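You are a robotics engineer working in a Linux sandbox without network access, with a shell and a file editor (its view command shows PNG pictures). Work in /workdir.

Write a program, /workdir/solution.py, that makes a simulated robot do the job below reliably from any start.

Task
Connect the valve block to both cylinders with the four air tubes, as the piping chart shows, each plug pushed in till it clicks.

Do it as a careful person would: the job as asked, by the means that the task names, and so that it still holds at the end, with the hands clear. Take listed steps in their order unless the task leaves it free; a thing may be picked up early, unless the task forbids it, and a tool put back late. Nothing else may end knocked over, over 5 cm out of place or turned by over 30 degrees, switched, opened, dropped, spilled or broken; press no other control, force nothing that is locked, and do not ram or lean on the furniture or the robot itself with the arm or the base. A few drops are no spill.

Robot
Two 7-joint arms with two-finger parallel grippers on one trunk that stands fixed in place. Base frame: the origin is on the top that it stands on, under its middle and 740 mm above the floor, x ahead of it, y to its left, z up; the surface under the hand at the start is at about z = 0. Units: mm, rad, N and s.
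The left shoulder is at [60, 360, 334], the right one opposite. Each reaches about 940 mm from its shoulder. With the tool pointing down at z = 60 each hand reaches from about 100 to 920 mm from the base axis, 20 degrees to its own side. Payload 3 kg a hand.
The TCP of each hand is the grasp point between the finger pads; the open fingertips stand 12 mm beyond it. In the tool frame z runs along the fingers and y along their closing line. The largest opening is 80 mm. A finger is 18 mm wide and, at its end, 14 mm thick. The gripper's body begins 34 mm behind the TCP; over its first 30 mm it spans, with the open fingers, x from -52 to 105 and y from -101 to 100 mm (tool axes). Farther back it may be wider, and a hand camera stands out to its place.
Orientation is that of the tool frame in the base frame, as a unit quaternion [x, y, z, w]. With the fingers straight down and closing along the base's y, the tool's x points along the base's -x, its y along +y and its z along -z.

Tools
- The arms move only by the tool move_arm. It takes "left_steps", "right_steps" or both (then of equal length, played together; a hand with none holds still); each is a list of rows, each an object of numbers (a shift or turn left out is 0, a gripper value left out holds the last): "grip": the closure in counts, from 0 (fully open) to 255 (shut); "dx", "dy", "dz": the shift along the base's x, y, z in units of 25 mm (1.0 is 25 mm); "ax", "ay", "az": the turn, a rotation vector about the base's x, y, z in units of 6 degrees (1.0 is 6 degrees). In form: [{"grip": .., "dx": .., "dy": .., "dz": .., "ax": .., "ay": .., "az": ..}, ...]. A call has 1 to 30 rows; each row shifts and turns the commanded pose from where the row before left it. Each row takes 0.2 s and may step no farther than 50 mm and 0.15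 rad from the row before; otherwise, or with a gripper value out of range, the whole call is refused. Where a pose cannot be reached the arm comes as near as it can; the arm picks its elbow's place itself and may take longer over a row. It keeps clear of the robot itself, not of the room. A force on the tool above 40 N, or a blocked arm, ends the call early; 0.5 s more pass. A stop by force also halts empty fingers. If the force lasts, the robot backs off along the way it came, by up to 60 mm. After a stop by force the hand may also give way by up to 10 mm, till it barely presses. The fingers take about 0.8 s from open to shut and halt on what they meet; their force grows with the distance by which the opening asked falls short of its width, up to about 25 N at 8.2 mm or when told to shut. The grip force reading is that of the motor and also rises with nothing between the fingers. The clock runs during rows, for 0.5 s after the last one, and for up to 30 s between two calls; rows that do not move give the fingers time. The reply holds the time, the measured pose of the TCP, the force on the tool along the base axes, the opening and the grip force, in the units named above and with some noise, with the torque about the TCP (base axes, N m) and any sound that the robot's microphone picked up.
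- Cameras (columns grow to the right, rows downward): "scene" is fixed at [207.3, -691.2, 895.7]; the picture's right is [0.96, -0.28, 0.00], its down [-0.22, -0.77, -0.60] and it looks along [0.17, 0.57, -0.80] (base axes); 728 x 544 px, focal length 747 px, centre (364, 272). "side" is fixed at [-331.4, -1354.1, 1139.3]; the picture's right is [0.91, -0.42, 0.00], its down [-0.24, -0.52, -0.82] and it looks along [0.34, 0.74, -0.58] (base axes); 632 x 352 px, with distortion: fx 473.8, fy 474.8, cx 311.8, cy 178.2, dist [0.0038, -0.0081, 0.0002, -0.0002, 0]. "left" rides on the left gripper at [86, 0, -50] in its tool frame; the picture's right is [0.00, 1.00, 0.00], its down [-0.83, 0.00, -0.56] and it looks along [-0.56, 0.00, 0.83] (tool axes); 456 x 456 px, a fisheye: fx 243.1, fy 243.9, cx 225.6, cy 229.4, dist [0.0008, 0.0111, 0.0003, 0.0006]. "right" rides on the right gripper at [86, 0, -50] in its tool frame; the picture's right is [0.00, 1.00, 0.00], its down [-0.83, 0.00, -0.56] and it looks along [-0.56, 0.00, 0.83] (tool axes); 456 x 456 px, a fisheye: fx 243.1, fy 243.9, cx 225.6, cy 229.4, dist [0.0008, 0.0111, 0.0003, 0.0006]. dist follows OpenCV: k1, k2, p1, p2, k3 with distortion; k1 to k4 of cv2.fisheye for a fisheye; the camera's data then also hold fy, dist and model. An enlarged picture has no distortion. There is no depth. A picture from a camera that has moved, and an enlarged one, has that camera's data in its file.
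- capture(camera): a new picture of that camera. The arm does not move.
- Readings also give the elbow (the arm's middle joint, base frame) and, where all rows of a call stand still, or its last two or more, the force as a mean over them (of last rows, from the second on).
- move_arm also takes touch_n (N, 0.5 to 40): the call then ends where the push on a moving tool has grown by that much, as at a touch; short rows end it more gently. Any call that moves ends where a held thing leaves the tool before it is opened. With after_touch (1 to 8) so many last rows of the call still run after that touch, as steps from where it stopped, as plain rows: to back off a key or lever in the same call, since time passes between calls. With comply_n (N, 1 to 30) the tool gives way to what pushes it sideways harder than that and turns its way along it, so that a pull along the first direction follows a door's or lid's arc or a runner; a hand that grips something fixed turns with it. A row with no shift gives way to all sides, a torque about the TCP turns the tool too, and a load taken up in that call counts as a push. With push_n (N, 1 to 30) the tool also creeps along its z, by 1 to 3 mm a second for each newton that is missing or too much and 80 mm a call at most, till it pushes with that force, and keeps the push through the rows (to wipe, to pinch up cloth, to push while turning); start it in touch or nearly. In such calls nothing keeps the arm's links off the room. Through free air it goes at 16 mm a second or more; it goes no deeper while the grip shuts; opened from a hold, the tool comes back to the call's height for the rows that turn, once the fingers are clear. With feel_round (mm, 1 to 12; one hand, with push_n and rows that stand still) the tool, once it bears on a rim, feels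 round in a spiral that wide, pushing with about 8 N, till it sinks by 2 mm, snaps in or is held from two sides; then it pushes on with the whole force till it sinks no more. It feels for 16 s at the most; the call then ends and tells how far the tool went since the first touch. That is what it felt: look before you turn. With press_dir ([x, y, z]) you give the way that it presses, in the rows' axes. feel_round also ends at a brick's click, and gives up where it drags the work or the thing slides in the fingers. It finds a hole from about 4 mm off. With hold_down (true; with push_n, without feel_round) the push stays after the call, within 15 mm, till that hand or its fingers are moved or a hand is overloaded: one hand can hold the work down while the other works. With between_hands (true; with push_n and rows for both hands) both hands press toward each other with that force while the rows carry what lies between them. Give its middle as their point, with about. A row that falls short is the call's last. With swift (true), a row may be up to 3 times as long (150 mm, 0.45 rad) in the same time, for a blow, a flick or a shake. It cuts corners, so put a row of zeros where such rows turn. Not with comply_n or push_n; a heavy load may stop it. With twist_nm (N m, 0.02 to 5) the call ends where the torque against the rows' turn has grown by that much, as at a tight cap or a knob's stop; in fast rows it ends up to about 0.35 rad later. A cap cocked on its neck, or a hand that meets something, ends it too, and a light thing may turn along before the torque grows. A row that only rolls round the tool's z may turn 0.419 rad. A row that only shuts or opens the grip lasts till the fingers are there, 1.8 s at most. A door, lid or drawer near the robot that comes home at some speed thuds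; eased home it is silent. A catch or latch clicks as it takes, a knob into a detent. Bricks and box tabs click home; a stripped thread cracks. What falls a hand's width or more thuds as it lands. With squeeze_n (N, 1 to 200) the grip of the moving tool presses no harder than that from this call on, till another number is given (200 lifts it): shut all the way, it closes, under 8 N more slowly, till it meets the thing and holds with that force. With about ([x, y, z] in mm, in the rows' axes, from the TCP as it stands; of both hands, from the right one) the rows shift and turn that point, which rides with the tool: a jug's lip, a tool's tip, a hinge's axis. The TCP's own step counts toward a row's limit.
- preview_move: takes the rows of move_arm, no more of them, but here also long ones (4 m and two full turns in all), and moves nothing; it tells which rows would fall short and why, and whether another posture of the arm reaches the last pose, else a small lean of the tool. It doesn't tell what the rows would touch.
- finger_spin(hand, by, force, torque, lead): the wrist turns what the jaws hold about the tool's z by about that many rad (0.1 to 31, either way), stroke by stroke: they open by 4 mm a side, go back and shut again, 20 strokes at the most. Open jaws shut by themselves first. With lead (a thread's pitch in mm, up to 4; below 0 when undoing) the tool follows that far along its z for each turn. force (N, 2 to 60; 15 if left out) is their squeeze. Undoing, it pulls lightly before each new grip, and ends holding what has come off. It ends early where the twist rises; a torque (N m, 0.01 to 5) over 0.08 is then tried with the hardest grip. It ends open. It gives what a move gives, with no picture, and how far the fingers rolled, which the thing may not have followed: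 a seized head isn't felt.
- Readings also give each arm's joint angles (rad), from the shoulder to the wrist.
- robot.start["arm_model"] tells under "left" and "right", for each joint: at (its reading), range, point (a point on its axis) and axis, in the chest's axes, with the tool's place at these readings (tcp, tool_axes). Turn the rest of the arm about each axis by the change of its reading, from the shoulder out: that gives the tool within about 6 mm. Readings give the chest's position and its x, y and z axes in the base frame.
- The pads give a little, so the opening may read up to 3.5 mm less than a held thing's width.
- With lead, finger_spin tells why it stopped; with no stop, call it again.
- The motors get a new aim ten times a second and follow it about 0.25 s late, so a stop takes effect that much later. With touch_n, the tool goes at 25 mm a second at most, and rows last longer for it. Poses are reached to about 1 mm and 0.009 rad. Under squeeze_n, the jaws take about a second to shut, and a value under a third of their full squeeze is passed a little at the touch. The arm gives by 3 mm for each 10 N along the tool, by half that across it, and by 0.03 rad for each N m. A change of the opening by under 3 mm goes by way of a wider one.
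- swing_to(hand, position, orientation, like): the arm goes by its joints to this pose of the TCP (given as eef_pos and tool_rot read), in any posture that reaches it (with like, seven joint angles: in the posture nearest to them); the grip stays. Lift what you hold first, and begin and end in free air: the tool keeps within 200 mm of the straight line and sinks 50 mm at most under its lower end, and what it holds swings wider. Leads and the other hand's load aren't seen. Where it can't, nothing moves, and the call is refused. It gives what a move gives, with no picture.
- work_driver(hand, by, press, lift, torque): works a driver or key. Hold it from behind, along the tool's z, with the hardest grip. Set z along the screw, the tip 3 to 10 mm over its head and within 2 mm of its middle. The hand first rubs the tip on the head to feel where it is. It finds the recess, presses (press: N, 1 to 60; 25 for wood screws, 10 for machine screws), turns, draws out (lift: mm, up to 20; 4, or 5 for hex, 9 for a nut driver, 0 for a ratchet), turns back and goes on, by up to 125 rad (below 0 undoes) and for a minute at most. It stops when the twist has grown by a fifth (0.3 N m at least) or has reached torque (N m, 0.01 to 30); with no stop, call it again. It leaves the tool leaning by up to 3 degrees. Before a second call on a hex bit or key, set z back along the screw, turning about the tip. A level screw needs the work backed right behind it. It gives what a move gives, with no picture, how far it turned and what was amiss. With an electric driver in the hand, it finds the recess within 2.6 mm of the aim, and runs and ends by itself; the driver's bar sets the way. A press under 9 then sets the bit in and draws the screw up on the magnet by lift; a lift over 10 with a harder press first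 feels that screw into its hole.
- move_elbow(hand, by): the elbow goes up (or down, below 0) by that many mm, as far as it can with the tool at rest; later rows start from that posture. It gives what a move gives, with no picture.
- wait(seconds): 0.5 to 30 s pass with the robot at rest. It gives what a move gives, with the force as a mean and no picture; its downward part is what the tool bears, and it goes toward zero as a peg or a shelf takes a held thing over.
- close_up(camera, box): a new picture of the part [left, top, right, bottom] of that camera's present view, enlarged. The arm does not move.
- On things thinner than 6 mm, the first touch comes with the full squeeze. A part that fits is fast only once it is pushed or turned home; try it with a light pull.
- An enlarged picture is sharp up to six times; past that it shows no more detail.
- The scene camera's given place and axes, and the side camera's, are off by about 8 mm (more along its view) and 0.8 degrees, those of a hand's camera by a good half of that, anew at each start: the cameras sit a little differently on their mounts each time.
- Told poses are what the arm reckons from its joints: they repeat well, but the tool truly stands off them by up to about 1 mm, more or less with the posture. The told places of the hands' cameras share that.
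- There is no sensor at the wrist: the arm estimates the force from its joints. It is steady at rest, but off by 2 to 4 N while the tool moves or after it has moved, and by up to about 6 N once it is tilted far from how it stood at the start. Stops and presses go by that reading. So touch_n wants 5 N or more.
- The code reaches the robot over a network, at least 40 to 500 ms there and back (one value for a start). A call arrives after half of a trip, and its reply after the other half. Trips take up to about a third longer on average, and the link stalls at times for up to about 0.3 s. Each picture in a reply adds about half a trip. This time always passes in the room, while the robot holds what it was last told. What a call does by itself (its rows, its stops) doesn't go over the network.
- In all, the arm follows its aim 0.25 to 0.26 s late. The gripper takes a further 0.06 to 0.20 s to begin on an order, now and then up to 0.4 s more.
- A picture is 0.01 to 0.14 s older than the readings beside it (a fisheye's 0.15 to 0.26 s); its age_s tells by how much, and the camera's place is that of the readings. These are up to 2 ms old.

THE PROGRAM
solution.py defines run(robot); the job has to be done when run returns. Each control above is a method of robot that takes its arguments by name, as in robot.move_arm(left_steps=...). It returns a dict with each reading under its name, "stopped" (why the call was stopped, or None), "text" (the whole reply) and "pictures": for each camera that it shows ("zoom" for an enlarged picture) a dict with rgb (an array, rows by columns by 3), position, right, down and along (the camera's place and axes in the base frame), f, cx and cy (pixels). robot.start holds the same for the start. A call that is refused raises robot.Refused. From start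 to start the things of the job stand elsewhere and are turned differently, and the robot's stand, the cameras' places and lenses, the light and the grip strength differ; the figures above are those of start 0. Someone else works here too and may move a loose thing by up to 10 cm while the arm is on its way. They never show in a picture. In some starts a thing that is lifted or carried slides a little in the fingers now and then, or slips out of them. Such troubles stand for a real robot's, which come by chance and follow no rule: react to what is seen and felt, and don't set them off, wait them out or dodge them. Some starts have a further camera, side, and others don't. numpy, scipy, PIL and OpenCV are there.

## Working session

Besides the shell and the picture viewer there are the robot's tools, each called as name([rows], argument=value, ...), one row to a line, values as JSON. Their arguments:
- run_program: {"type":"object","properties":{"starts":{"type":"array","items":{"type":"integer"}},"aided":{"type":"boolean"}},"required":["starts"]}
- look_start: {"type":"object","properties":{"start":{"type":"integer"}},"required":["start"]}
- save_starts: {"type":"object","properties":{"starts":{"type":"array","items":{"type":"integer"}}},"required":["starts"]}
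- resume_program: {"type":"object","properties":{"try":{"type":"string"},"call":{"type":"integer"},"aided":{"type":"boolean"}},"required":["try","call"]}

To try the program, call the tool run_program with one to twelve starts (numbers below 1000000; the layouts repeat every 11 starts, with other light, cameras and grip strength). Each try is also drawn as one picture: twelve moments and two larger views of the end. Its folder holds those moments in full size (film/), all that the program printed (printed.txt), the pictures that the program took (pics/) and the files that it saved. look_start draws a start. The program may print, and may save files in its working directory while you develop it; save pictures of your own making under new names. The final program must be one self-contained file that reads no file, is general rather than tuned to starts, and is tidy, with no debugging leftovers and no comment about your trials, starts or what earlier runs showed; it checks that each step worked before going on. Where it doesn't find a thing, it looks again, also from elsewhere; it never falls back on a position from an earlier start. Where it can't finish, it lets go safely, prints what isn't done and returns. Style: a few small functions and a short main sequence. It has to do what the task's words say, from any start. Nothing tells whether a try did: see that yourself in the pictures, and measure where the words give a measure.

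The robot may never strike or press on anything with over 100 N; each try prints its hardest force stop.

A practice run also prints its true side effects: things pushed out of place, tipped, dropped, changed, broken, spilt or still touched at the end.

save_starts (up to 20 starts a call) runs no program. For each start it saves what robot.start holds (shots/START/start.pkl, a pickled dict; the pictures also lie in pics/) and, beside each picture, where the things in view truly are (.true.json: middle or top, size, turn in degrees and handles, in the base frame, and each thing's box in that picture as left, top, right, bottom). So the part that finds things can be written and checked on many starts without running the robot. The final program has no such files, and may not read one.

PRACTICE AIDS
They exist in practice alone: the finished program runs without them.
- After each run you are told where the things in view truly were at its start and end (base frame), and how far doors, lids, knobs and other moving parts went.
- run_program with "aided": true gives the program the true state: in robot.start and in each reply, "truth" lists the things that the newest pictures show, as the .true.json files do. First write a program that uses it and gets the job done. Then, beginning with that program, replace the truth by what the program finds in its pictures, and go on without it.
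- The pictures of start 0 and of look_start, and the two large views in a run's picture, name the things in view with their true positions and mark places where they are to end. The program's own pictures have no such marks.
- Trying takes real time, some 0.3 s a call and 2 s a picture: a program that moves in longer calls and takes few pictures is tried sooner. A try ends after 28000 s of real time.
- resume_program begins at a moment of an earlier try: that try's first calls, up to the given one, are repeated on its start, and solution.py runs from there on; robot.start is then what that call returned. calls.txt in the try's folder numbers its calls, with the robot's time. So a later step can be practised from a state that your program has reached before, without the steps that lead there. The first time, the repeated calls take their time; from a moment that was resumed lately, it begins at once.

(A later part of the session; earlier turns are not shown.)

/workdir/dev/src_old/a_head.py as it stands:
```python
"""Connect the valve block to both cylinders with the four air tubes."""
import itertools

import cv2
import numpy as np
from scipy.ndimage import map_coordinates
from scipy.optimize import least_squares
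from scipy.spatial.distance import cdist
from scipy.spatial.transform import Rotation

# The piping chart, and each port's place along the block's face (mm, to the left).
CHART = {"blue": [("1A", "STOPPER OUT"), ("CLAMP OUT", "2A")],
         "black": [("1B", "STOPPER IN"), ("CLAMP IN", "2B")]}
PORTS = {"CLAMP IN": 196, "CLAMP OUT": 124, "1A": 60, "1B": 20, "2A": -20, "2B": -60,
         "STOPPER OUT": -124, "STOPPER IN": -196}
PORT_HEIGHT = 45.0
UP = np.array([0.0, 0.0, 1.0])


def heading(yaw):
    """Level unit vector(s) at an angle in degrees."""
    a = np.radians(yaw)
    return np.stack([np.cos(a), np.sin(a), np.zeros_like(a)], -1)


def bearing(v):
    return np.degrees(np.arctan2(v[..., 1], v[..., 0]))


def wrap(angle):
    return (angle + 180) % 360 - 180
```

run_program(starts=[7,4,10], aided=true)

```text
start 7: the program ran to its end; ended at 973 s after 412 calls; force stops 0; side effects: none; picture: runs/022_start7/film.png
truly, at the start (base frame, mm): blue air tube middle [83.0, 38.0, 4.0]; blue tube plug middle [133.0, 239.0, 7.0], turned -102.0 degrees; blue tube plug middle [24.0, -161.0, 7.0], turned -84.0 degrees; black air tube middle [207.0, 64.0, 4.0]; black tube plug middle [205.0, 271.0, 7.0], turned -108.0 degrees; black tube plug middle [232.0, -141.0, 7.0], turned -49.0 degrees; blue air tube middle [153.0, -47.0, 4.0]; blue tube plug middle [151.0, 160.0, 7.0], turned -78.0 degrees; blue tube plug middle [150.0, -254.0, 7.0], turned -71.0 degrees; black air tube middle [306.0, 65.0, 4.0]; black tube plug middle [318.0, 272.0, 7.0], turned -98.0 degrees; black tube plug middle [290.0, -141.0, 7.0], turned -90.0 degrees; piping chart middle [535.0, 15.0, 133.0], turned -88.0 degrees; leaflet middle [529.0, -445.0, 133.0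], turned -90.0 degrees; fuse carton middle [500.0, 310.0, 23.0], turned -85.0 degrees; shim carton middle [595.0, 315.0, 23.0], turned -93.0 degrees
truly, at the end (base frame, mm): blue air tube middle [209.0, 11.0, 40.0]; blue tube plug middle [317.0, 84.0, 45.0], turned 71.0 degrees; blue tube plug middle [317.0, -60.0, 45.0], turned 92.0 degrees; black air tube middle [220.0, -129.0, 33.0]; black tube plug middle [317.0, -20.0, 45.0], turned -90.0 degrees; black tube plug middle [317.0, -236.0, 45.0], turned -91.0 degrees; blue air tube middle [213.0, -72.0, 39.0]; blue tube plug middle [317.0, 20.0, 45.0], turned -89.0 degrees; blue tube plug middle [316.0, -164.0, 45.0], turned -91.0 degrees; black air tube middle [306.0, 65.0, 4.0]; black tube plug middle [318.0, 272.0, 7.0], turned -98.0 degrees; black tube plug middle [290.0, -141.0, 7.0], turned -90.0 degrees
Not done: no plug in CLAMP IN, 2B

start 4: the program ran to its end; ended at 1210 s after 552 calls; force stops 2, the hardest at 52 N; side effects: none; picture: runs/022_start4/film.png
truly, at the start (base frame, mm): blue air tube middle [235.0, -139.0, 4.0]; blue tube plug middle [280.0, 63.0, 7.0], turned -61.0 degrees; blue tube plug middle [171.0, -336.0, 7.0], turned -94.0 degrees; black air tube middle [99.0, -67.0, 4.0]; black tube plug middle [53.0, 135.0, 7.0], turned -75.0 degrees; black tube plug middle [138.0, -270.0, 7.0], turned -57.0 degrees; blue air tube middle [174.0, -19.0, 4.0]; blue tube plug middle [153.0, 187.0, 7.0], turned -86.0 degrees; blue tube plug middle [184.0, -225.0, 7.0], turned -81.0 degrees; black air tube middle [221.0, -73.0, 9.0]; black tube plug middle [228.0, 134.0, 7.0], turned 172.0 degrees; black tube plug middle [247.0, -277.0, 7.0], turned 14.0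 degrees; leaflet middle [529.0, -445.0, 133.0], turned -90.0 degrees; piping chart middle [526.0, 14.0, 133.0], turned -90.0 degrees; fuse carton middle [500.0, 310.0, 23.0], turned -85.0 degrees; shim carton middle [595.0, 315.0, 23.0], turned -93.0 degrees
truly, at the end (base frame, mm): blue air tube middle [210.0, 11.0, 42.0]; blue tube plug middle [317.0, 84.0, 45.0], turned -90.0 degrees; blue tube plug middle [317.0, -60.0, 45.0], turned -90.0 degrees; black air tube middle [218.0, -128.0, 39.0]; black tube plug middle [317.0, -20.0, 45.0], turned -89.0 degrees; black tube plug middle [317.0, -236.0, 45.0], turned 92.0 degrees; blue air tube middle [213.0, -73.0, 39.0]; blue tube plug middle [317.0, 20.0, 45.0], turned 89.0 degrees; blue tube plug middle [317.0, -164.0, 45.0], turned 90.0 degrees; black air tube middle [226.0, 26.0, 50.0]; black tube plug middle [316.0, 156.0, 45.0], turned -89.0 degrees; black tube plug middle [317.0, -100.0, 45.0], turned -90.0 degrees; piping chart middle [526.0, 14.0, 133.0], turned -90.0 degrees

start 10: the program ran to its end; ended at 1183 s after 411 calls; force stops 0; side effects: none; picture: runs/022_start10/film.png
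truly, at the start (base frame, mm): blue air tube middle [65.0, -13.0, 4.0]; blue tube plug middle [45.0, 194.0, 7.0], turned -85.0 degrees; blue tube plug middle [76.0, -219.0, 7.0], turned -65.0 degrees; black air tube middle [241.0, -119.0, 4.0]; black tube plug middle [274.0, 85.0, 7.0], turned -76.0 degrees; black tube plug middle [190.0, -319.0, 7.0], turned -103.0 degrees; blue air tube middle [154.0, 28.0, 4.0]; blue tube plug middle [94.0, 226.0, 7.0], turned -69.0 degrees; blue tube plug middle [206.0, -172.0, 7.0], turned -69.0 degrees; black air tube middle [219.0, -11.0, 6.0]; black tube plug middle [169.0, 188.0, 7.0], turned -97.0 degrees; black tube plug middle [302.0, -200.0, 7.0], turned 122.0 degrees; leaflet middle [529.0, -445.0, 133.0], turned -90.0 degrees; piping chart middle [537.0, 20.0, 133.0], turned -91.0 degrees; filter bowl middle [200.0, -450.0, 111.0], turned -90.0 degrees; baffle nut middle [200.0, -450.0, 106.0], turned -90.0 degrees
truly, at the end (base frame, mm): blue air tube middle [48.0, -1.0, 7.0]; blue tube plug middle [25.0, 204.0, 7.0], turned -172.0 degrees; blue tube plug middle [55.0, -209.0, 7.0], turned 1.0 degrees; black air tube middle [181.0, -125.0, 18.0]; black tube plug middle [141.0, 68.0, 7.0], turned 1.0 degrees; black tube plug middle [317.0, -236.0, 44.0], turned -91.0 degrees; blue air tube middle [86.0, 12.0, 7.0]; blue tube plug middle [78.0, 219.0, 7.0], turned 3.0 degrees; blue tube plug middle [109.0, -193.0, 7.0], turned -174.0 degrees; black air tube middle [135.0, -10.0, 6.0]; black tube plug middle [129.0, 197.0, 7.0], turned 177.0 degrees; black tube plug middle [154.0, -216.0, 7.0], turned 11.0 degrees; piping chart middle [537.0, 20.0, 133.0], turned -91.0 degrees
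```

```bash
cd /workdir && ls runs | tail -8 && wc -l src/*.py && cat runs/022_start7/log.txt
```

```text
020_start6
021_start4
021_start5
021_start7
021_start8
022_start10
022_start4
022_start7
   38 src/a_head.py
  131 src/b_cam.py
  186 src/c_map.py
  106 src/d_arm.py
  171 src/e_grip.py
  203 src/f_plan.py
  260 src/g_act.py
 1095 total
  25.0 block left [325.1 -39.8  45.7   0. ]
  49.4 block right [325.5 -39.4  45.2  -0. ]
  49.4 #1 right  cpu 9 blu0 (31,-137,-106) (128,220,75) | blu1 (150,-229,-87) (152,139,89) | bla2 (317,254,82) (293,-117,-92) | bla3 (228,-118,-74) (205,252,83)
  66.3    RELAY bla3 c1.1 tube 4 [221 -87  16 -77  20]  -> (205,-196,-89) (200,175,90)
 102.7 #2 left  cpu 17 blu0 (149,-232,-87) (151,139,89) | blu1 (30,-138,-106) (127,219,76) | bla2 (204,-195,-90) (209,174,87) | bla3 (293,-117,-89) (316,252,82)
 102.7    RELAY blu0 c1.3 tube 10 [ 150 -153   13 -100    0]  -> (100,-196,-99) (159,171,80)
 148.4 #3 left  cpu 26 blu0 (127,219,76) (30,-139,-106) | blu1 (187,167,76) (96,-193,-105) | bla2 (317,252,82) (293,-117,-89) | bla3 (204,-195,-89) (209,174,89)
 165.0    RELAY blu0 c1.4 tube 10 [108 142  13  76   0]  -> (120,196,96) (160,-173,-83)
 202.4 #4 right  cpu 33 blu0 (96,-192,-107) (187,167,75) | blu1 (124,196,95) (166,-171,-80) | bla2 (204,-194,-89) (210,176,89) | bla3 (293,-116,-89) (317,253,82)
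 202.4    RELAY bla2 c1.8 tube 38 [206 113  13  88   0]  -> (60,196,112) (200,-148,-67)
 249.9 #5 right  cpu 41 blu0 (187,167,76) (96,-192,-107) | blu1 (124,195,94) (166,-171,-80) | bla2 (317,253,83) (293,-117,-90) | bla3 (62,194,114) (217,-142,-66)
 265.6    START bla3 c0.0 plug 46 [ 222 -153   16  -66   20] STOPPER IN -> (208,50,63)
 294.9      inhand (array([12.3, -0.2, -9.5]), 92, 45)
 300.4         move_arm heard snap stop None [ 304.7 -235.9   54.3] {'touch_n': 24}
 300.4      press STOPPER IN True [-20.5  -0.1  53.6] [-15.3   1.5  -0.6]
 308.0 #6 left  cpu 50 blu0 (124,196,95) (165,-173,-76) | blu1 (96,-193,-106) (187,167,75) | bla2 (316,253,82) (293,-116,-89) | bla3 (164,39,74) STOPPER IN
 308.0    RELAY blu1 c1.1 plug 0 [  93 -205   16 -107   20]  -> (60,-196,-96) (100,173,83)
 359.8 #7 left  cpu 57 blu0 (144,165,71) (60,-195,-98) | blu1 (185,201,86) (166,-167,-87) | bla2 (317,252,82) (293,-116,-89) | bla3 (169,45,83) STOPPER IN
 375.9    RELAY blu1 c1.6 tube 8 [179 138  13  83   0]  -> (60,196,100) (130,-169,-79)
 416.0 #8 right  cpu 65 blu0 (60,-193,-98) (144,165,72) | blu1 (60,194,105) (156,-162,-72) | bla2 (317,253,82) (293,-116,-89) | bla3 (161,40,80) STOPPER IN
 416.0    BEND bla3 c1.1 plug 0 [164  52  13  81   0]  -> (183,52,70)
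 448.5 #9 right  cpu 74 blu0 (60,-193,-98) (144,165,73) | blu1 (156,-163,-73) (60,194,104) | bla2 (317,253,83) (293,-117,-89) | bla3 (188,48,76) STOPPER IN
 448.5    FINISH bla3 c0.0 plug 0 [191  59  16  76  20] 1B ->
 473.7      inhand (array([ 9. , -0.6, -9.1]), 90, 45)
 479.2         move_arm heard snap stop None [308.  -19.6  54.3] {'touch_n': 24}
 479.2      press 1B True [-17.5  -0.2  54.1] [-12.9   0.1   3. ]
 490.9 #10 right  cpu 80 blu0 (60,-194,-98) (144,166,72) | blu1 (157,-162,-73) (60,194,104) | bla2 1B STOPPER IN | bla3 (318,254,83) (293,-116,-91)
 507.4    START blu0 c0.0 plug 0 [  59 -205   16  -99   20] STOPPER OUT -> (183,124,70)
 539.7      inhand (array([  8.9,  -0.2, -11.8]), 97, 43)
 545.2      press STOPPER OUT False [-22.1   0.1  54.6] [-20.5   6.2   3.6]
 549.5      regrip STOPPER OUT True 12.8
 550.9      press STOPPER OUT False [-17.8   0.   52.7] [-9.   4.9 -0.2]
 555.0      regrip STOPPER OUT True 12.6
 556.8         move_arm heard snap stop None [ 307.  -163.8   56.3] {'touch_n': 24}
 556.8      press STOPPER OUT True [-18.2   0.   55.6] [-9.9  6.5  6.5]
 568.4 #11 left  cpu 89 blu0 (132,221,102) (171,-147,-91) | blu1 (165,128,79) STOPPER OUT | bla2 STOPPER IN 1B | bla3 (293,-117,-88) (317,253,82)
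 584.6    RELAY blu0 c1.3 plug 0 [130 232  16 103  20]  -> (100,196,90) (100,-176,-90)
 625.8 #12 right  cpu 97 blu0 (164,122,85) STOPPER OUT | blu1 (101,-174,-90) (101,197,90) | bla2 STOPPER IN 1B | bla3 (293,-117,-90) (317,253,83)
 625.8    FINISH blu0 c0.4 plug 0 [166 134  16  86  20] 1A ->
 651.7      inhand (array([  8.9,  -0.7, -12.6]), 92, 41)
 657.1      press 1A False [-19.6  -0.   56.1] [-0.2  0.4  3.9]
 660.5      regrip 1A True 12.6
 662.6         move_arm heard snap stop stopped in row 7 (right hand): the force on the tool changed by as much as was asked; the commanded pose now lies on the row's lin [301.1  20.8  55. ] {'touch_n': 24}
 662.6      press 1A True [-24.4   0.2  54.8] [-1.6 -1.4  1.5]
 672.0 #13 right  cpu 103 blu0 STOPPER OUT 1A | blu1 (101,-174,-90) (101,197,90) | bla2 1B STOPPER IN | bla3 (317,253,83) (293,-117,-89)
 686.8    START blu1 c0.5 plug 0 [ 102 -186   16  -90   20] 2A -> (87,208,98)
 717.9      inhand (array([ 5.8, -0.8, -4.4]), 105, 49)
 722.7      press 2A False [-29.2  -0.1  53.8] [-3.8  0.9  1.1]
 763.7      FAILED [ 102.  -191.3   18.4  -90.1   20. ] 21.8
 770.6 #14 left  cpu 110 blu0 1A STOPPER OUT | blu1 (104,-178,-97) (167,186,76) | bla2 STOPPER IN 1B | bla3 (292,-116,-88) (316,252,82)
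 770.6    RELAY blu1 c1.4 tube 6 [ 110 -132   13  -93    0]  -> (100,-196,-90) (100,176,90)
 815.7 #15 left  cpu 117 blu0 STOPPER OUT 1A | blu1 (102,-197,-90) (115,174,86) | bla2 STOPPER IN 1B | bla3 (317,252,82) (293,-116,-89)
 815.7    START blu1 c0.0 plug 0 [ 103 -209   16  -91   20] 2A -> (69,198,104)
 830.3         move_arm heard None stop stopped in row 2 (left hand): the arm was blocked (arm near the robot's body); the commanded pose is now the measured one [ 103.  -209.1   40.2] {'touch_n': 8}
 831.4         move_arm heard None stop stopped in row 3 (left hand): the arm was blocked (arm near the robot's body); the commanded pose is now the measured one [ 103.1 -209.6   38.9] {'touch_n': 8}
 831.4      lower failed [ 103.1 -209.6   38.9  -88.7   20.3] [ 102.9 -208.8   15.7  -88.8   20. ]
 831.4      take failed op 21.6 z 38.9
 831.4      FAILED [ 103.1 -209.6   38.9  -88.7   20.3] 21.6
 837.5 #16 left  cpu 124 blu0 1A STOPPER OUT | blu1 (102,-197,-89) (114,174,86) | bla2 STOPPER IN 1B | bla3 (292,-116,-88) (316,252,82)
 837.5    START blu1 c1.0 plug 0 [ 102 -209   16  -89   20] 2A -> (69,198,104)
 875.1      inhand (array([  9.4,  -0.4, -10.9]), 100, 44)
 880.6      press 2A False [-21.6   0.3  54. ] [-22.5   3.6   2.5]
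 884.7      regrip 2A True 12.8
 886.1      press 2A False [-16.8  -0.1  54.3] [-12.6   5.6   0.7]
 890.4      regrip 2A True 12.6
 892.4         move_arm heard snap stop None [305.3 -59.7  54.7] {'touch_n': 24}
 892.4      press 2A True [-19.8   0.1  54. ] [-20.5   5.9   3.5]
 901.1 #17 left  cpu 131 blu0 STOPPER OUT 1A | blu1 (53,186,115) 2A | bla2 STOPPER IN 1B | bla3 (292,-116,-88) (317,253,82)
 916.0    FINISH blu1 c0.3 plug 0 [ 49 196  16 115  20] CLAMP OUT ->
 939.1      inhand (array([ 9.7, -0.5, -9.2]), 90, 45)
 944.7         move_arm heard snap stop None [307.2  84.5  54. ] {'touch_n': 24}
 944.7      press CLAMP OUT True [-18.3  -0.1  53.8] [-16.7  -2.7   3.1]
 955.6 #18 right  cpu 137 blu0 STOPPER OUT 1A | blu1 CLAMP OUT 2A | bla2 STOPPER IN 1B | bla3 (293,-116,-89) (317,253,83)
 962.6 #19 right 70 cpu 143 blu0 STOPPER OUT 1A | blu1 CLAMP OUT 2A | bla2 STOPPER IN 1B | bla3 (317,252,83) (293,-117,-89)
 973.0 END plugged 6 real 1712
```

```bash
cd /workdir && cat src/a_head.py src/d_arm.py src/e_grip.py
```

```text
"""Connect the valve block to both cylinders with the four air tubes."""
import functools
import itertools
from collections import namedtuple

import cv2
import numpy as np
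from scipy.ndimage import map_coordinates
from scipy.optimize import least_squares
from scipy.spatial.distance import cdist
from scipy.spatial.transform import Rotation

# The piping chart. The tubes go in from right to left, so that each has room beside the last.
CHART = [("black", "STOPPER IN", "1B"), ("blue", "STOPPER OUT", "1A"),
         ("blue", "2A", "CLAMP OUT"), ("black", "2B", "CLAMP IN")]
PARTNER = {a: b for _, *pair in CHART for a, b in (pair, pair[::-1])}
COLOUR = {port: colour for colour, *pair in CHART for port in pair}
# Each port's place along the block's face (mm, to the left).
PORTS = {"CLAMP IN": 196, "CLAMP OUT": 124, "1A": 60, "1B": 20, "2A": -20, "2B": -60,
         "STOPPER OUT": -124, "STOPPER IN": -196}
PORT_HEIGHT = 45.0
UP = np.array([0.0, 0.0, 1.0])


def heading(yaw):
    """Level unit vector(s) at an angle in degrees."""
    a = np.radians(yaw)
    return np.stack([np.cos(a), np.sin(a), np.zeros_like(a)], -1)


def bearing(v):
    return np.degrees(np.arctan2(v[..., 1], v[..., 0]))


def wrap(angle):
    return (angle + 180) % 360 - 180


# ---------------------------------------------------------------- moving an arm

DOWN = Rotation.from_quat([0, 1, 0, 0])
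LOOK = np.array([210.0, 0, 320, 0, -15])
LOOK_JOINTS = [1.0, -0.1, 0.1, 2.3, 0, 1.0, 1.1]


def pose(point, yaw, pitch):
    """A tool pose. The fingers lean by pitch toward yaw; the camera is on the other side."""
    return np.array([*point, yaw, pitch], float)


def raised(p, z):
    return np.array([p[0], p[1], z, p[3], p[4]])


def within_turn(yaw, side):
    """The same direction, counted the way that the left (1) or right (-1) wrist turns to it."""
    return wrap(yaw + 80 * side) - 80 * side


def attitude(p):
    return Rotation.from_euler("yz", [-p[4], p[3]], degrees=True) * DOWN


def row(shift=(0, 0, 0), turn=(0, 0, 0)):
    values = [*np.divide(shift, 25), *np.divide(turn, np.radians(6))]
    return dict(zip(("dx", "dy", "dz", "ax", "ay", "az"), map(float, values)))


class Arm:
    def __init__(self, robot, side):
        self.robot, self.side, self.name = robot, side, "left" if side > 0 else "right"
        self.reply, self.sounds = robot.start, ""
        self.mount, self.block = np.zeros(6), None

    def call(self, control, **arguments):
        reply = getattr(self.robot, control)(**arguments)
        self.sounds += str(reply.get("heard") or "")
        return reply

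    def heard(self, sound):
        """Whether this sound has come since it was last asked for."""
        came, self.sounds = sound in self.sounds, self.sounds.replace(sound, "")
        return came

    def read(self, key):
        return np.array(self.reply[f"{self.name}_{key}"], float)

    def pose(self):
        turn = Rotation.from_quat(self.read("tool_rot"))
        yaw = within_turn(bearing(turn.apply([0, 1, 0])) - 90, self.side)
        lean = turn.apply([0, 0, 1])
        return pose(self.read("eef_pos"), yaw, np.degrees(np.arctan2(lean @ heading(yaw), -lean[2])))

    def rows(self, poses, step, turn_step):
        at, turned = self.pose(), Rotation.from_quat(self.read("tool_rot"))
        rows = []
        for goal in poses:
            d = goal - at
            n = int(max(np.linalg.norm(d[:3]) / step, np.linalg.norm(d[3:]) / turn_step)) + 1
            for p in np.linspace(at, goal, n + 1)[1:]:
                rows.append(row(d[:3] / n, (attitude(p) * turned.inv()).as_rotvec()))
                turned = attitude(p)
            at = goal
        return rows

    def run(self, rows, **options):
        """Play rows. Gives the reason for an early stop, or None."""
        for i in range(0, len(rows), 30):
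            self.reply = self.call("move_arm", **{self.name + "_steps": rows[i:i + 30]}, **options)
            if self.reply["stopped"]:
                break
        return self.reply["stopped"]

    def go(self, *poses, step=40, **options):
        return self.run(self.rows(poses, step, min(8, 2 + step / 5)) + [row()], **options)

    def grip(self, opening):
        self.run([{"grip": int(round(255 * (1 - opening / 80)))}])
        return float(self.read("opening"))

    def can_reach(self, *poses):
        rows = next(r for r in (self.rows(poses, s, s / 3) for s in (60, 90, 135, 200, 1000))
                    if len(r) <= 30)
        reply = self.call("preview_move", **{self.name + "_steps": rows})
        return "every row is in reach" in reply["text"]

    def to_lookout(self):
        """Go to where the camera sees the whole table, and to the usual posture there."""
        self.go(LOOK)
        try:
            self.reply = self.call("swing_to", hand=self.name, position=LOOK[:3].tolist(),
                                   orientation=attitude(LOOK).as_quat().tolist(), like=LOOK_JOINTS)
        except self.robot.Refused:
            pass

    def park(self):
        self.go(raised(self.pose(), 450), pose([380, 380 * self.side, 600], 0, 0))

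    def view(self, box=None):
        if box is None:
            return View(self.call("capture", camera=self.name)["pictures"][self.name], self.mount)
        return View(self.call("close_up", camera=self.name, box=box)["pictures"]["zoom"], self.mount)


# ---------------------------------------------------------------- holds and ways

PITCH = 20.0            # lean of the fingers on a plug, which keeps the hand off the valves
ON_PLUG = 11.5          # how far ahead of the collar's end a plug is gripped
OPENING = {"plug": 22, "tube": 14, "rake": 0}
NEVER = 50.0            # the cost of what can't be done; a move costs about 1
HAND = np.array([(x, y, z) for y in np.linspace(-102, 102, 13)
                 for x, z in ((-20, -34), (20, -34), (-30, -60), (30, -60))]
                + [(x, y * side, z) for side in (-1, 1) for x, y, z in
                   ((-52, 16, -42), (-31, 16, -42), (72, 12, -44), (105, 12, -44), (105, 12, -80),
                    (-12, 30, -22), (12, 30, -22), (-9, 16, 12), (9, 16, 12))])
# The holds that every tube offers: a row for each end, by kind, steps from that end, and pitch.
KIND, STEPS, LEAN = (np.array([column, column]) for column in zip(
    ("plug", 0, PITCH), ("plug", 0, 0),
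    *[("tube", i, pitch) for i in range(2, LAST // 2, 2) for pitch in (PITCH, 0)],
    *[("rake", i, -38) for i in range(5, LAST // 2, 3)]))
AT = np.array([STEPS[0], LAST - STEPS[1]])
OVERHANG = STEPS * TUBE_LENGTH / LAST


def on_table(point, yaw, pitch):
    """The pose(s) over a point at which the fingertips just clear the table."""
    lean = np.radians(np.abs(pitch))
    height = 12 * np.cos(lean) + 9 * np.sin(lean) + 1.3
    return np.stack([point[..., 0], point[..., 1], height, yaw, pitch], -1)


def at_port(block, port, gap, grip):
    """The pose, this far from the face, that lines up a plug which was taken with this grip."""
    return pose(block.port(port) - gap * block.inward + (grip[2] - 7) * UP, block.yaw, grip[4])


def arm_for(poses):
    """The left arm (1) works with the fingers turned to the right, and the right arm (-1) to the left."""
    return np.where(poses[..., 3] < 0, 1, -1)


def hand_points(poses, points):
    ahead, lean = heading(poses[..., 3]), np.radians(poses[..., 4:])
    axes = [-np.cos(lean) * ahead - np.sin(lean) * UP, heading(poses[..., 3] + 90),
            np.sin(lean) * ahead - np.cos(lean) * UP]
    return poses[..., None, :3] + np.asarray(points, float) @ np.stack(axes, -2)


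def reach_margin(poses):
    """Roughly how far (mm) low poses stay inside the room that the robot's own body leaves."""
    sides = arm_for(poses)
    points = hand_points(poses, [(0, y, -70) for y in range(-80, 81, 40)] + [(58, 0, -70), (0, 0, -197)])
    points = points[..., 0] + 1j * points[..., 1] * sides[..., None]
    hand, wrist = points[..., :-1], points[..., -1]
    x, y, _, yaw, pitch = np.moveaxis(poses, -1, 0)
    forearm = np.max([x - 158, y * sides + 60, -182 - y * sides, 2 * abs(abs(yaw) - 90) - 50, 100 - 10 * pitch], 0)
    return np.min([abs(hand + 11).min(-1) - 86, abs(wrist + 80) - 175,
                   abs(hand - (60 - 360j)).min(-1) - 147, abs(wrist - (60 - 360j)) - 190,
                   abs(wrist - (60 + 360j)) - 269, forearm, 3 * forearm], 0)


def grips_on(tube, block):
    """The poses of a tube's holds, and which of them exist."""
    points = tube.points[AT]
    toward_end = tube.points[np.maximum(AT - 2, 0)] - tube.points[np.minimum(AT + 2, LAST)]
    yaws = wrap(bearing(toward_end) + [[0], [180]])
    depth = block.local(points)[..., 0]
    rake = KIND == "rake"
    exist = ~rake | ((-118 < depth) & (depth < -20) & (not tube.ports))
    points[rake] += np.minimum(11, -17 - depth[rake, None]) * block.inward
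    yaws[rake] = block.yaw + np.where(points[rake][:, 1] > 0, 180, -180)
    for k, end in enumerate(tube.ends):
        if end is None:
            exist[k, :2] = False
        elif end.port:
            exist[k] = False
        else:
            points[k, :2], yaws[k, :2] = end.rear + ON_PLUG * heading(end.yaw), end.yaw
    return on_table(points, yaws, LEAN), exist


def finger_room(kind, grips, balls):
    """For each grip, how far (mm) the fingers stay from these balls."""
    plug, rake = kind[:, None] == "plug", kind[:, None] == "rake"
    ahead, aside = (way @ balls[:, :3].T - (way * grips[:, :3]).sum(1, keepdims=True)
                    for way in (heading(grips[:, 3]), heading(grips[:, 3] + 90)))
    high = balls[:, 2] > 16
    behind = np.where(rake, -1, -10 - 0.8 * high * grips[:, 4:]) - ahead
    front = np.where(rake, grips[:, :1] - 170, 13)
    width = np.select([plug, rake], [OPENING["plug"], 4], OPENING["tube"]) / 2 + 14
    room = np.maximum(np.maximum(behind, ahead - front), abs(aside) - width)
    before_plug = np.maximum(np.maximum(behind, ahead - 33), abs(aside) - 4)
    return (np.where(plug, np.minimum(room, before_plug), room) - balls[:, 3] - 6 * high).min(1)


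def way_to(grip):
    return [pose([max(grip[0], 190), grip[1], 200], *grip[3:]), raised(grip, 130)]


def way_up(low, top, side):
    """The way on which a tube's long tail leaves the table with little sliding. Reversed, it lands."""
    way = [raised(low, 110)]
    for share, height in ((0.05, 0.25), (0.22, 0.44), (0.47, 0.61), (0.73, 0.74), (1, 0.85), (1, 1)):
        p = raised(low + share * (top - low), max(110, height * top[2]))
        p[0] = max(p[0], np.interp(p[2], [200, 280, 340], [168, 140, 95]))
        p[1] = side * min(side * p[1], np.interp(p[2], [200, 280, 390], [40, 70, 160]))
        if p[2] > 230 and side * p[3] < -45:
            p[1] = side * max(side * p[1], -160 - max(p[0] - 170, 0))
        way.append(p)
    return way


def way_over(grip, tail, far_from, far_to, put):
    """Lift a loose tube till its tail hangs free, and lay it down again from its far plug on."""
    side = arm_for(grip)
    lift = np.clip((grip[:2] + far_from[:2]) / 2, [170, -130], [230, 130])
    land = far_to.rear - (0.3 * tail - 48) * heading(far_to.yaw)
    up = way_up(grip, pose([*lift, tail + 30], *grip[3:]), side)
    down = way_up(put, pose([*land[:2], tail + 30], within_turn(far_to.yaw + 180, side), put[4]), side)
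    return up + down[-1:] * 4 + down[::-1] + [put]


def way_across(grip, put, height):
    """Carry the free end of a tube that is fast in a port."""
    return [raised(grip, height), pose([max(grip[0], 175), grip[1], height], *grip[3:]),
            pose([max(put[0], 175), put[1], height], *put[3:]), raised(put, height), put]


# ---------------------------------------------------------------- how tubes will lie

def laid(points, port=None):
    """A tube along these points, its second end loose or in a port."""
    ends = [End(points[i] * [1, 1, 0] + 7 * UP, bearing(points[i] - points[j]))
            for i, j in ((0, 1), (LAST, LAST - 1))]
    if port:
        ends[1] = End(points[LAST], ends[1].yaw, port=port)
    return Tube(ends, points)


def straight(side, near, far):
    """A tube as an arm lays it across the table, with its ends this far ahead of the robot."""
    along = heading(side * np.degrees(np.arccos((far - near) / TUBE_LENGTH)))
    return laid([near, -196 * side, 0] + np.outer(SHARE, along) * TUBE_LENGTH)


def bent(block, port, load):
    """The curve of a tube that is fast in a port, held by its free plug's friction on the table."""
    angles, bend = [0.0], 0.0
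    for _ in range(LAST - 1):
        bend += load * np.sin(angles[-1] - np.radians(97)) / LAST
        angles.append(angles[-1] + bend / LAST)
    turns = np.degrees(np.array(angles[::-1]) - angles[-1]) * np.sign(PORTS[port] - PORTS[PARTNER[port]])
    steps = np.r_[[0 * UP], heading(block.yaw + 180 + turns) * TUBE_LENGTH / LAST]
    return laid((block.collar(port) + steps.cumsum(0))[::-1], port)


def looped(block, port):
    """Roughly the loop that a tube makes from a port to its partner."""
    a, b = block.collar(port), block.collar(PARTNER[port])
    angle = np.pi * SHARE[:, None]
    depth = (186 - 0.29 * np.linalg.norm(b - a)) * np.abs(np.sin(angle)) ** 0.7
    points = (a + b) / 2 + (a - b) / 2 * np.cos(angle) * (1 + 0.4 * np.sin(angle)) - depth * block.inward
    return Tube([End(a, block.yaw, port=port), End(b, block.yaw, port=PARTNER[port])], points)


def raked(tube, at, stroke):
    """A tube after one of its points has been dragged, so that it swings about its far end."""
    reach = np.linalg.norm(tube.points - tube.points[0 if at > LAST / 2 else LAST], axis=1)
    return laid(tube.points + np.outer(np.minimum(reach / reach[at], 1.1), stroke))


LINES = [straight(side, near, far) for side in (1, -1) for far in (100, 130, 160, 200)
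         for near in (60, 80, 100, 120, 140, 175, 205)]
```

```bash
cd /workdir && cat src/f_plan.py
```

```text
# ---------------------------------------------------------------- choosing the next move

# A step of a plan: the tube with this number, taken by this hold, comes to lie like after.
Step = namedtuple("Step", "cost number hold after")
# A step made ready for an arm: grip, go along way, then push the plug into port or let go.
Move = namedtuple("Move", "kind colour grip way port")
# About how many moves follow a hold that doesn't lead to a port.
FURTHER = np.where(KIND == "rake", 2.5, 1 + OVERHANG / 300)
LATE_RAKE = 2.5         # raking is best done before any tube is in a port


class Holds:
    """Grips of these kinds, and what each costs whatever the other tubes do."""

    def __init__(self, kind, grips, cost):
        self.kind, self.grips, self.cost = kind, grips, cost


class Planner:
    """Searches for the cheapest steps from the tubes as they are seen to four loops."""

    def __init__(self, table, block, tubes, setbacks):
        self.table, self.block, self.tubes, self.setbacks = table, block, tuple(tubes), setbacks
        brass = cv2.morphologyEx(table.layers["brass"], cv2.MORPH_OPEN, np.ones((9, 9))) > 0.5
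        bulky = cv2.morphologyEx(table.layers["filled"] * table.open * table.seen, cv2.MORPH_OPEN,
                                 np.ones((41, 41))) > 0.7
        tops = np.select([bulky, brass, ~table.seen], [175.0, 42.0, 55.0], -50.0)
        tops[[0, -1]] = tops[:, [0, -1]] = 55.0
        table.layers["top"] = cv2.dilate(tops, np.ones((11, 11)))
        table.layers["gap"] = cv2.distanceTransform((~brass).astype(np.uint8), cv2.DIST_L2, 3)
        self.lines = [line for line in LINES if table.at("gap", line.balls).min() > 30]
        self.bends = {port: [bent(block, port, load) for load in np.arange(2.25, 5.3, 0.25)] for port in PORTS}
        self.loops = {port: looped(block, port) for port in PORTS}
        for name in ("holds", "crowding", "landings", "plugging", "rake", "ranked"):
            setattr(self, name, functools.cache(getattr(self, name)))

    def awkwardness(self, poses):
        """The cost of low poses for their nearness to the robot, the block and other things."""
        points = hand_points(poses, HAND)
        depth, along, z = np.moveaxis(self.block.local(points), -1, 0)
        top = self.table.at("top", points)
        for front, width, height in ((-9, 255, 7), (-2, 262, 83), (1, 62, 109), (22, 62, 132)):
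            top = np.maximum(top, np.where((depth > front) & (abs(along) < width), height, -50))
        margin = reach_margin(poses)
        cost = 0.6 * ramp(-margin, -25, 0) + 10 * ramp(-margin, 0, 25) + NEVER * ((z < top).any(-1) | (margin < -25))
        for place, weight in self.setbacks:
            cost += weight * (abs(poses - place).max(-1) < 12)
        return cost

    def hazard(self, before, after):
        """The cost of a tube's sliding from one place to another near things that it could upset."""
        gaps = self.table.at("gap", np.linspace(before, before * 0 + after, 9)).min(1)
        return max(0, min(gaps[0], 45) - gaps.min()) / 8

    def holds(self, tube):
        grips, exist = grips_on(tube, self.block)
        cost = self.awkwardness(grips) + NEVER * ~exist + OVERHANG / 500 * (KIND == "tube")
        return Holds(KIND, grips, cost + self.hazard(tube.points, [200, 0, 0]) * (KIND != "rake"))

    def landings(self, port):
        """The holds on the free plug of a tube that has just gone into this port."""
        holds = [self.holds(tube) for tube in self.bends[port]]
        return Holds(np.array(["plug"] * len(holds)), np.array([h.grips[0, 0] for h in holds]),
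                     np.array([h.cost[0, 0] for h in holds]))

    def crowding(self, holds, other):
        """For each hold, the cost of another tube's being near the fingers or under the hand."""
        cost, usable = np.zeros(holds.cost.shape), holds.cost < NEVER
        room = finger_room(holds.kind[usable], holds.grips[usable], other.balls)
        cost[usable] = 0.4 * ramp(-room, -25, -4) + (6 + 3 * len(other.ports)) * ramp(-room, -4, 5)
        if other.ports:
            depth, along, z = np.moveaxis(self.block.local(hand_points(holds.grips, HAND)), -1, 0)
            for port in other.ports:
                cost += NEVER * ((depth > -46) & (abs(along - PORTS[port]) < 14) & (z < 57)).any(-1)
        return cost

    def costs(self, holds, others, most=np.inf):
        return holds.cost + sum(np.minimum(self.crowding(holds, other), most) for other in others)

    def next_pair(self, tubes):
        """The colour and ports that the next loose tube goes to; none while one is half connected."""
        filled = {port for tube in tubes for port in tube.ports}
        loose = {seen.colour for seen, tube in zip(self.tubes, tubes) if not tube.ports}
        if all(PARTNER[port] in filled for port in filled):
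            for colour, *ports in CHART:
                if colour in loose and not filled & set(ports):
                    return colour, tuple(ports)
        return None, ()

    def plugging(self, tube, port):
        """The cost of each hold for putting its plug into a port, so that a plain loop comes of it."""
        grips = self.holds(tube).grips
        turn = np.sign(PORTS[PARTNER[port]] - PORTS[port])
        clear_of_valves = (LEAN == PITCH) | (abs(PORTS[port]) > 170)
        in_reach = (LEAN == 0) | (arm_for(grips) * self.block.port(port)[1] > -315)
        fits = (KIND == "plug") & (grips[..., 3] * turn < 30 * bool(tube.ports)) & clear_of_valves & in_reach
        return np.where(fits, 0.1 * (LEAN == 0) + 1.5 * (turn < 0 and not tube.ports), NEVER)

    def guess(self, tubes):
        """About how many moves are still needed, besides plugging in."""
        colour, ports = self.next_pair(tubes)
        further = FURTHER + LATE_RAKE * (KIND == "rake") * any(tube.ports for tube in tubes)
        total, starts = 0, []
        for seen, tube in zip(self.tubes, tubes):
            if len(tube.ports) == 2:
                continue
            others = [other for other in tubes if other is not tube]
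            costs = self.costs(self.holds(tube), others, 1.3)
            usual = self.plugging(tube, PARTNER[tube.ports[0]] if tube.ports else "2B")
            moves = min((costs + np.minimum(usual, further)).min(), 8)
            total += moves
            if seen.colour == colour and not tube.ports:
                starts += [(costs + np.minimum(self.plugging(tube, port), further + extra)).min() - moves
                           + self.costs(self.landings(port), others, 1.3).min()
                           for port, extra in zip(ports, (0, 1.5))]
        return total + min(min(starts, default=0), 8)

    def rake(self, tube, hold):
        """Where a rake's stroke ends, how the tube lies then, and what that costs."""
        grip = self.holds(tube).grips[hold]
        stroke = -(self.block.local(grip[:3])[0] + 135) * self.block.inward
        stop, after = on_table(grip[:3] + stroke, grip[3], -25), raked(tube, AT[hold], stroke)
        cost = self.awkwardness(stop) + self.hazard(tube.points, after.points) + abs(OVERHANG[hold] - 90) / 250
        return stop, after, cost

    def steps(self, tubes):
        """The steps that this arrangement allows, each with its easiest hold."""
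        colour, ports = self.next_pair(tubes)
        filled = [port for tube in tubes for port in tube.ports]
        price = 1 + 0.04 * len(filled)
        for number, tube in enumerate(tubes):
            if len(tube.ports) == 2:
                continue
            others = tubes[:number] + tubes[number + 1:]
            grips, costs = self.holds(tube).grips, self.costs(self.holds(tube), others)
            choices = []
            if tube.ports and PARTNER[tube.ports[0]] not in filled:
                port = PARTNER[tube.ports[0]]
                choices.append((self.plugging(tube, port), self.loops[port]))
            elif not tube.ports and self.tubes[number].colour == colour:
                choices += [(self.plugging(tube, port), after) for port in ports for after in self.bends[port]]
            for after in self.bends[tube.ports[0]] if tube.ports else self.lines:
                if after not in tubes:
                    puts = self.holds(after)
                    unfit = (KIND == "rake") | (arm_for(grips) != arm_for(puts.grips[0]))
                    choices.append((price + 0.6 * self.costs(puts, others)[0] + NEVER * unfit, after))
            for extra, after in choices:
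                hold = divmod((costs + extra).argmin(), KIND.shape[1])
                yield Step((costs + extra)[hold], number, hold, after)
            for hold in zip(*np.nonzero((KIND == "rake") & (costs < NEVER))):
                _, after, extra = self.rake(tube, hold)
                yield Step(costs[hold] + extra + price + LATE_RAKE * bool(filled), number, hold, after)

    def ranked(self, tubes):
        """(step, the arrangement after it), the most promising first."""
        now, options = self.guess(tubes), []
        for step in self.steps(tubes):
            if step.cost < 12:
                after = tubes[:step.number] + (step.after,) + tubes[step.number + 1:]
                plugs = len(step.after.ports) - len(tubes[step.number].ports)
                gain = now - self.guess(after)
                rank = step.cost - 1.3 * gain - 0.5 * plugs + 3 * (gain < 0.2 and not plugs)
                options.append((rank, step, after))
        return [option[1:] for option in sorted(options, key=lambda option: option[0])]

    def cost_to_finish(self, tubes):
        """The cost of going on with the most promising step each time."""
        total, passed = 0, {tubes}
        while any(len(tube.ports) < 2 for tube in tubes):
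            option = next((o for o in self.ranked(tubes) if o[1] not in passed), None)
            if not option or len(passed) > 18:
                return total + 3 * sum(2 - len(tube.ports) for tube in tubes)
            total, tubes = total + option[0].cost, option[1]
            passed.add(tubes)
        return total

    def best_steps(self):
        """The steps for now, best first: the promising ones are judged by playing them to the end."""
        options = self.ranked(self.tubes)
        sorts = [(step.number, KIND[step.hold] == "rake", len(step.after.ports)) for step, _ in options]
        played = [option for i, option in enumerate(options) if sorts[:i].count(sorts[i]) < 2][:9]
        if not played or len(played[0][0].after.ports) < 2:
            played.sort(key=lambda option: 1.1 * option[0].cost + self.cost_to_finish(option[1]))
        return [step for step, _ in played] + [step for step, _ in options]

    def move(self, step):
        tube, hold, after = self.tubes[step.number], step.hold, step.after
        kind, grip = KIND[hold], self.holds(tube).grips[hold]
        port = next((p for p in after.ports if p not in tube.ports), None)
        if port:
            put = at_port(self.block, port, 48, grip)
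        else:
            put = self.holds(after).grips[0, hold[1]] + [0, 0, 4, 0, 0]
        if kind == "rake":
            way = [self.rake(tube, hold)[0]]
        elif tube.ports:
            way = way_across(grip, put, 115 + 0.3 * OVERHANG[hold])
        else:
            way = way_over(grip, TUBE_LENGTH + 55 - OVERHANG[hold], tube.points[LAST * (1 - hold[0])],
                           after.ends[0 if port else 1], put)
        return Move(kind, tube.colour, grip, way, port)
```

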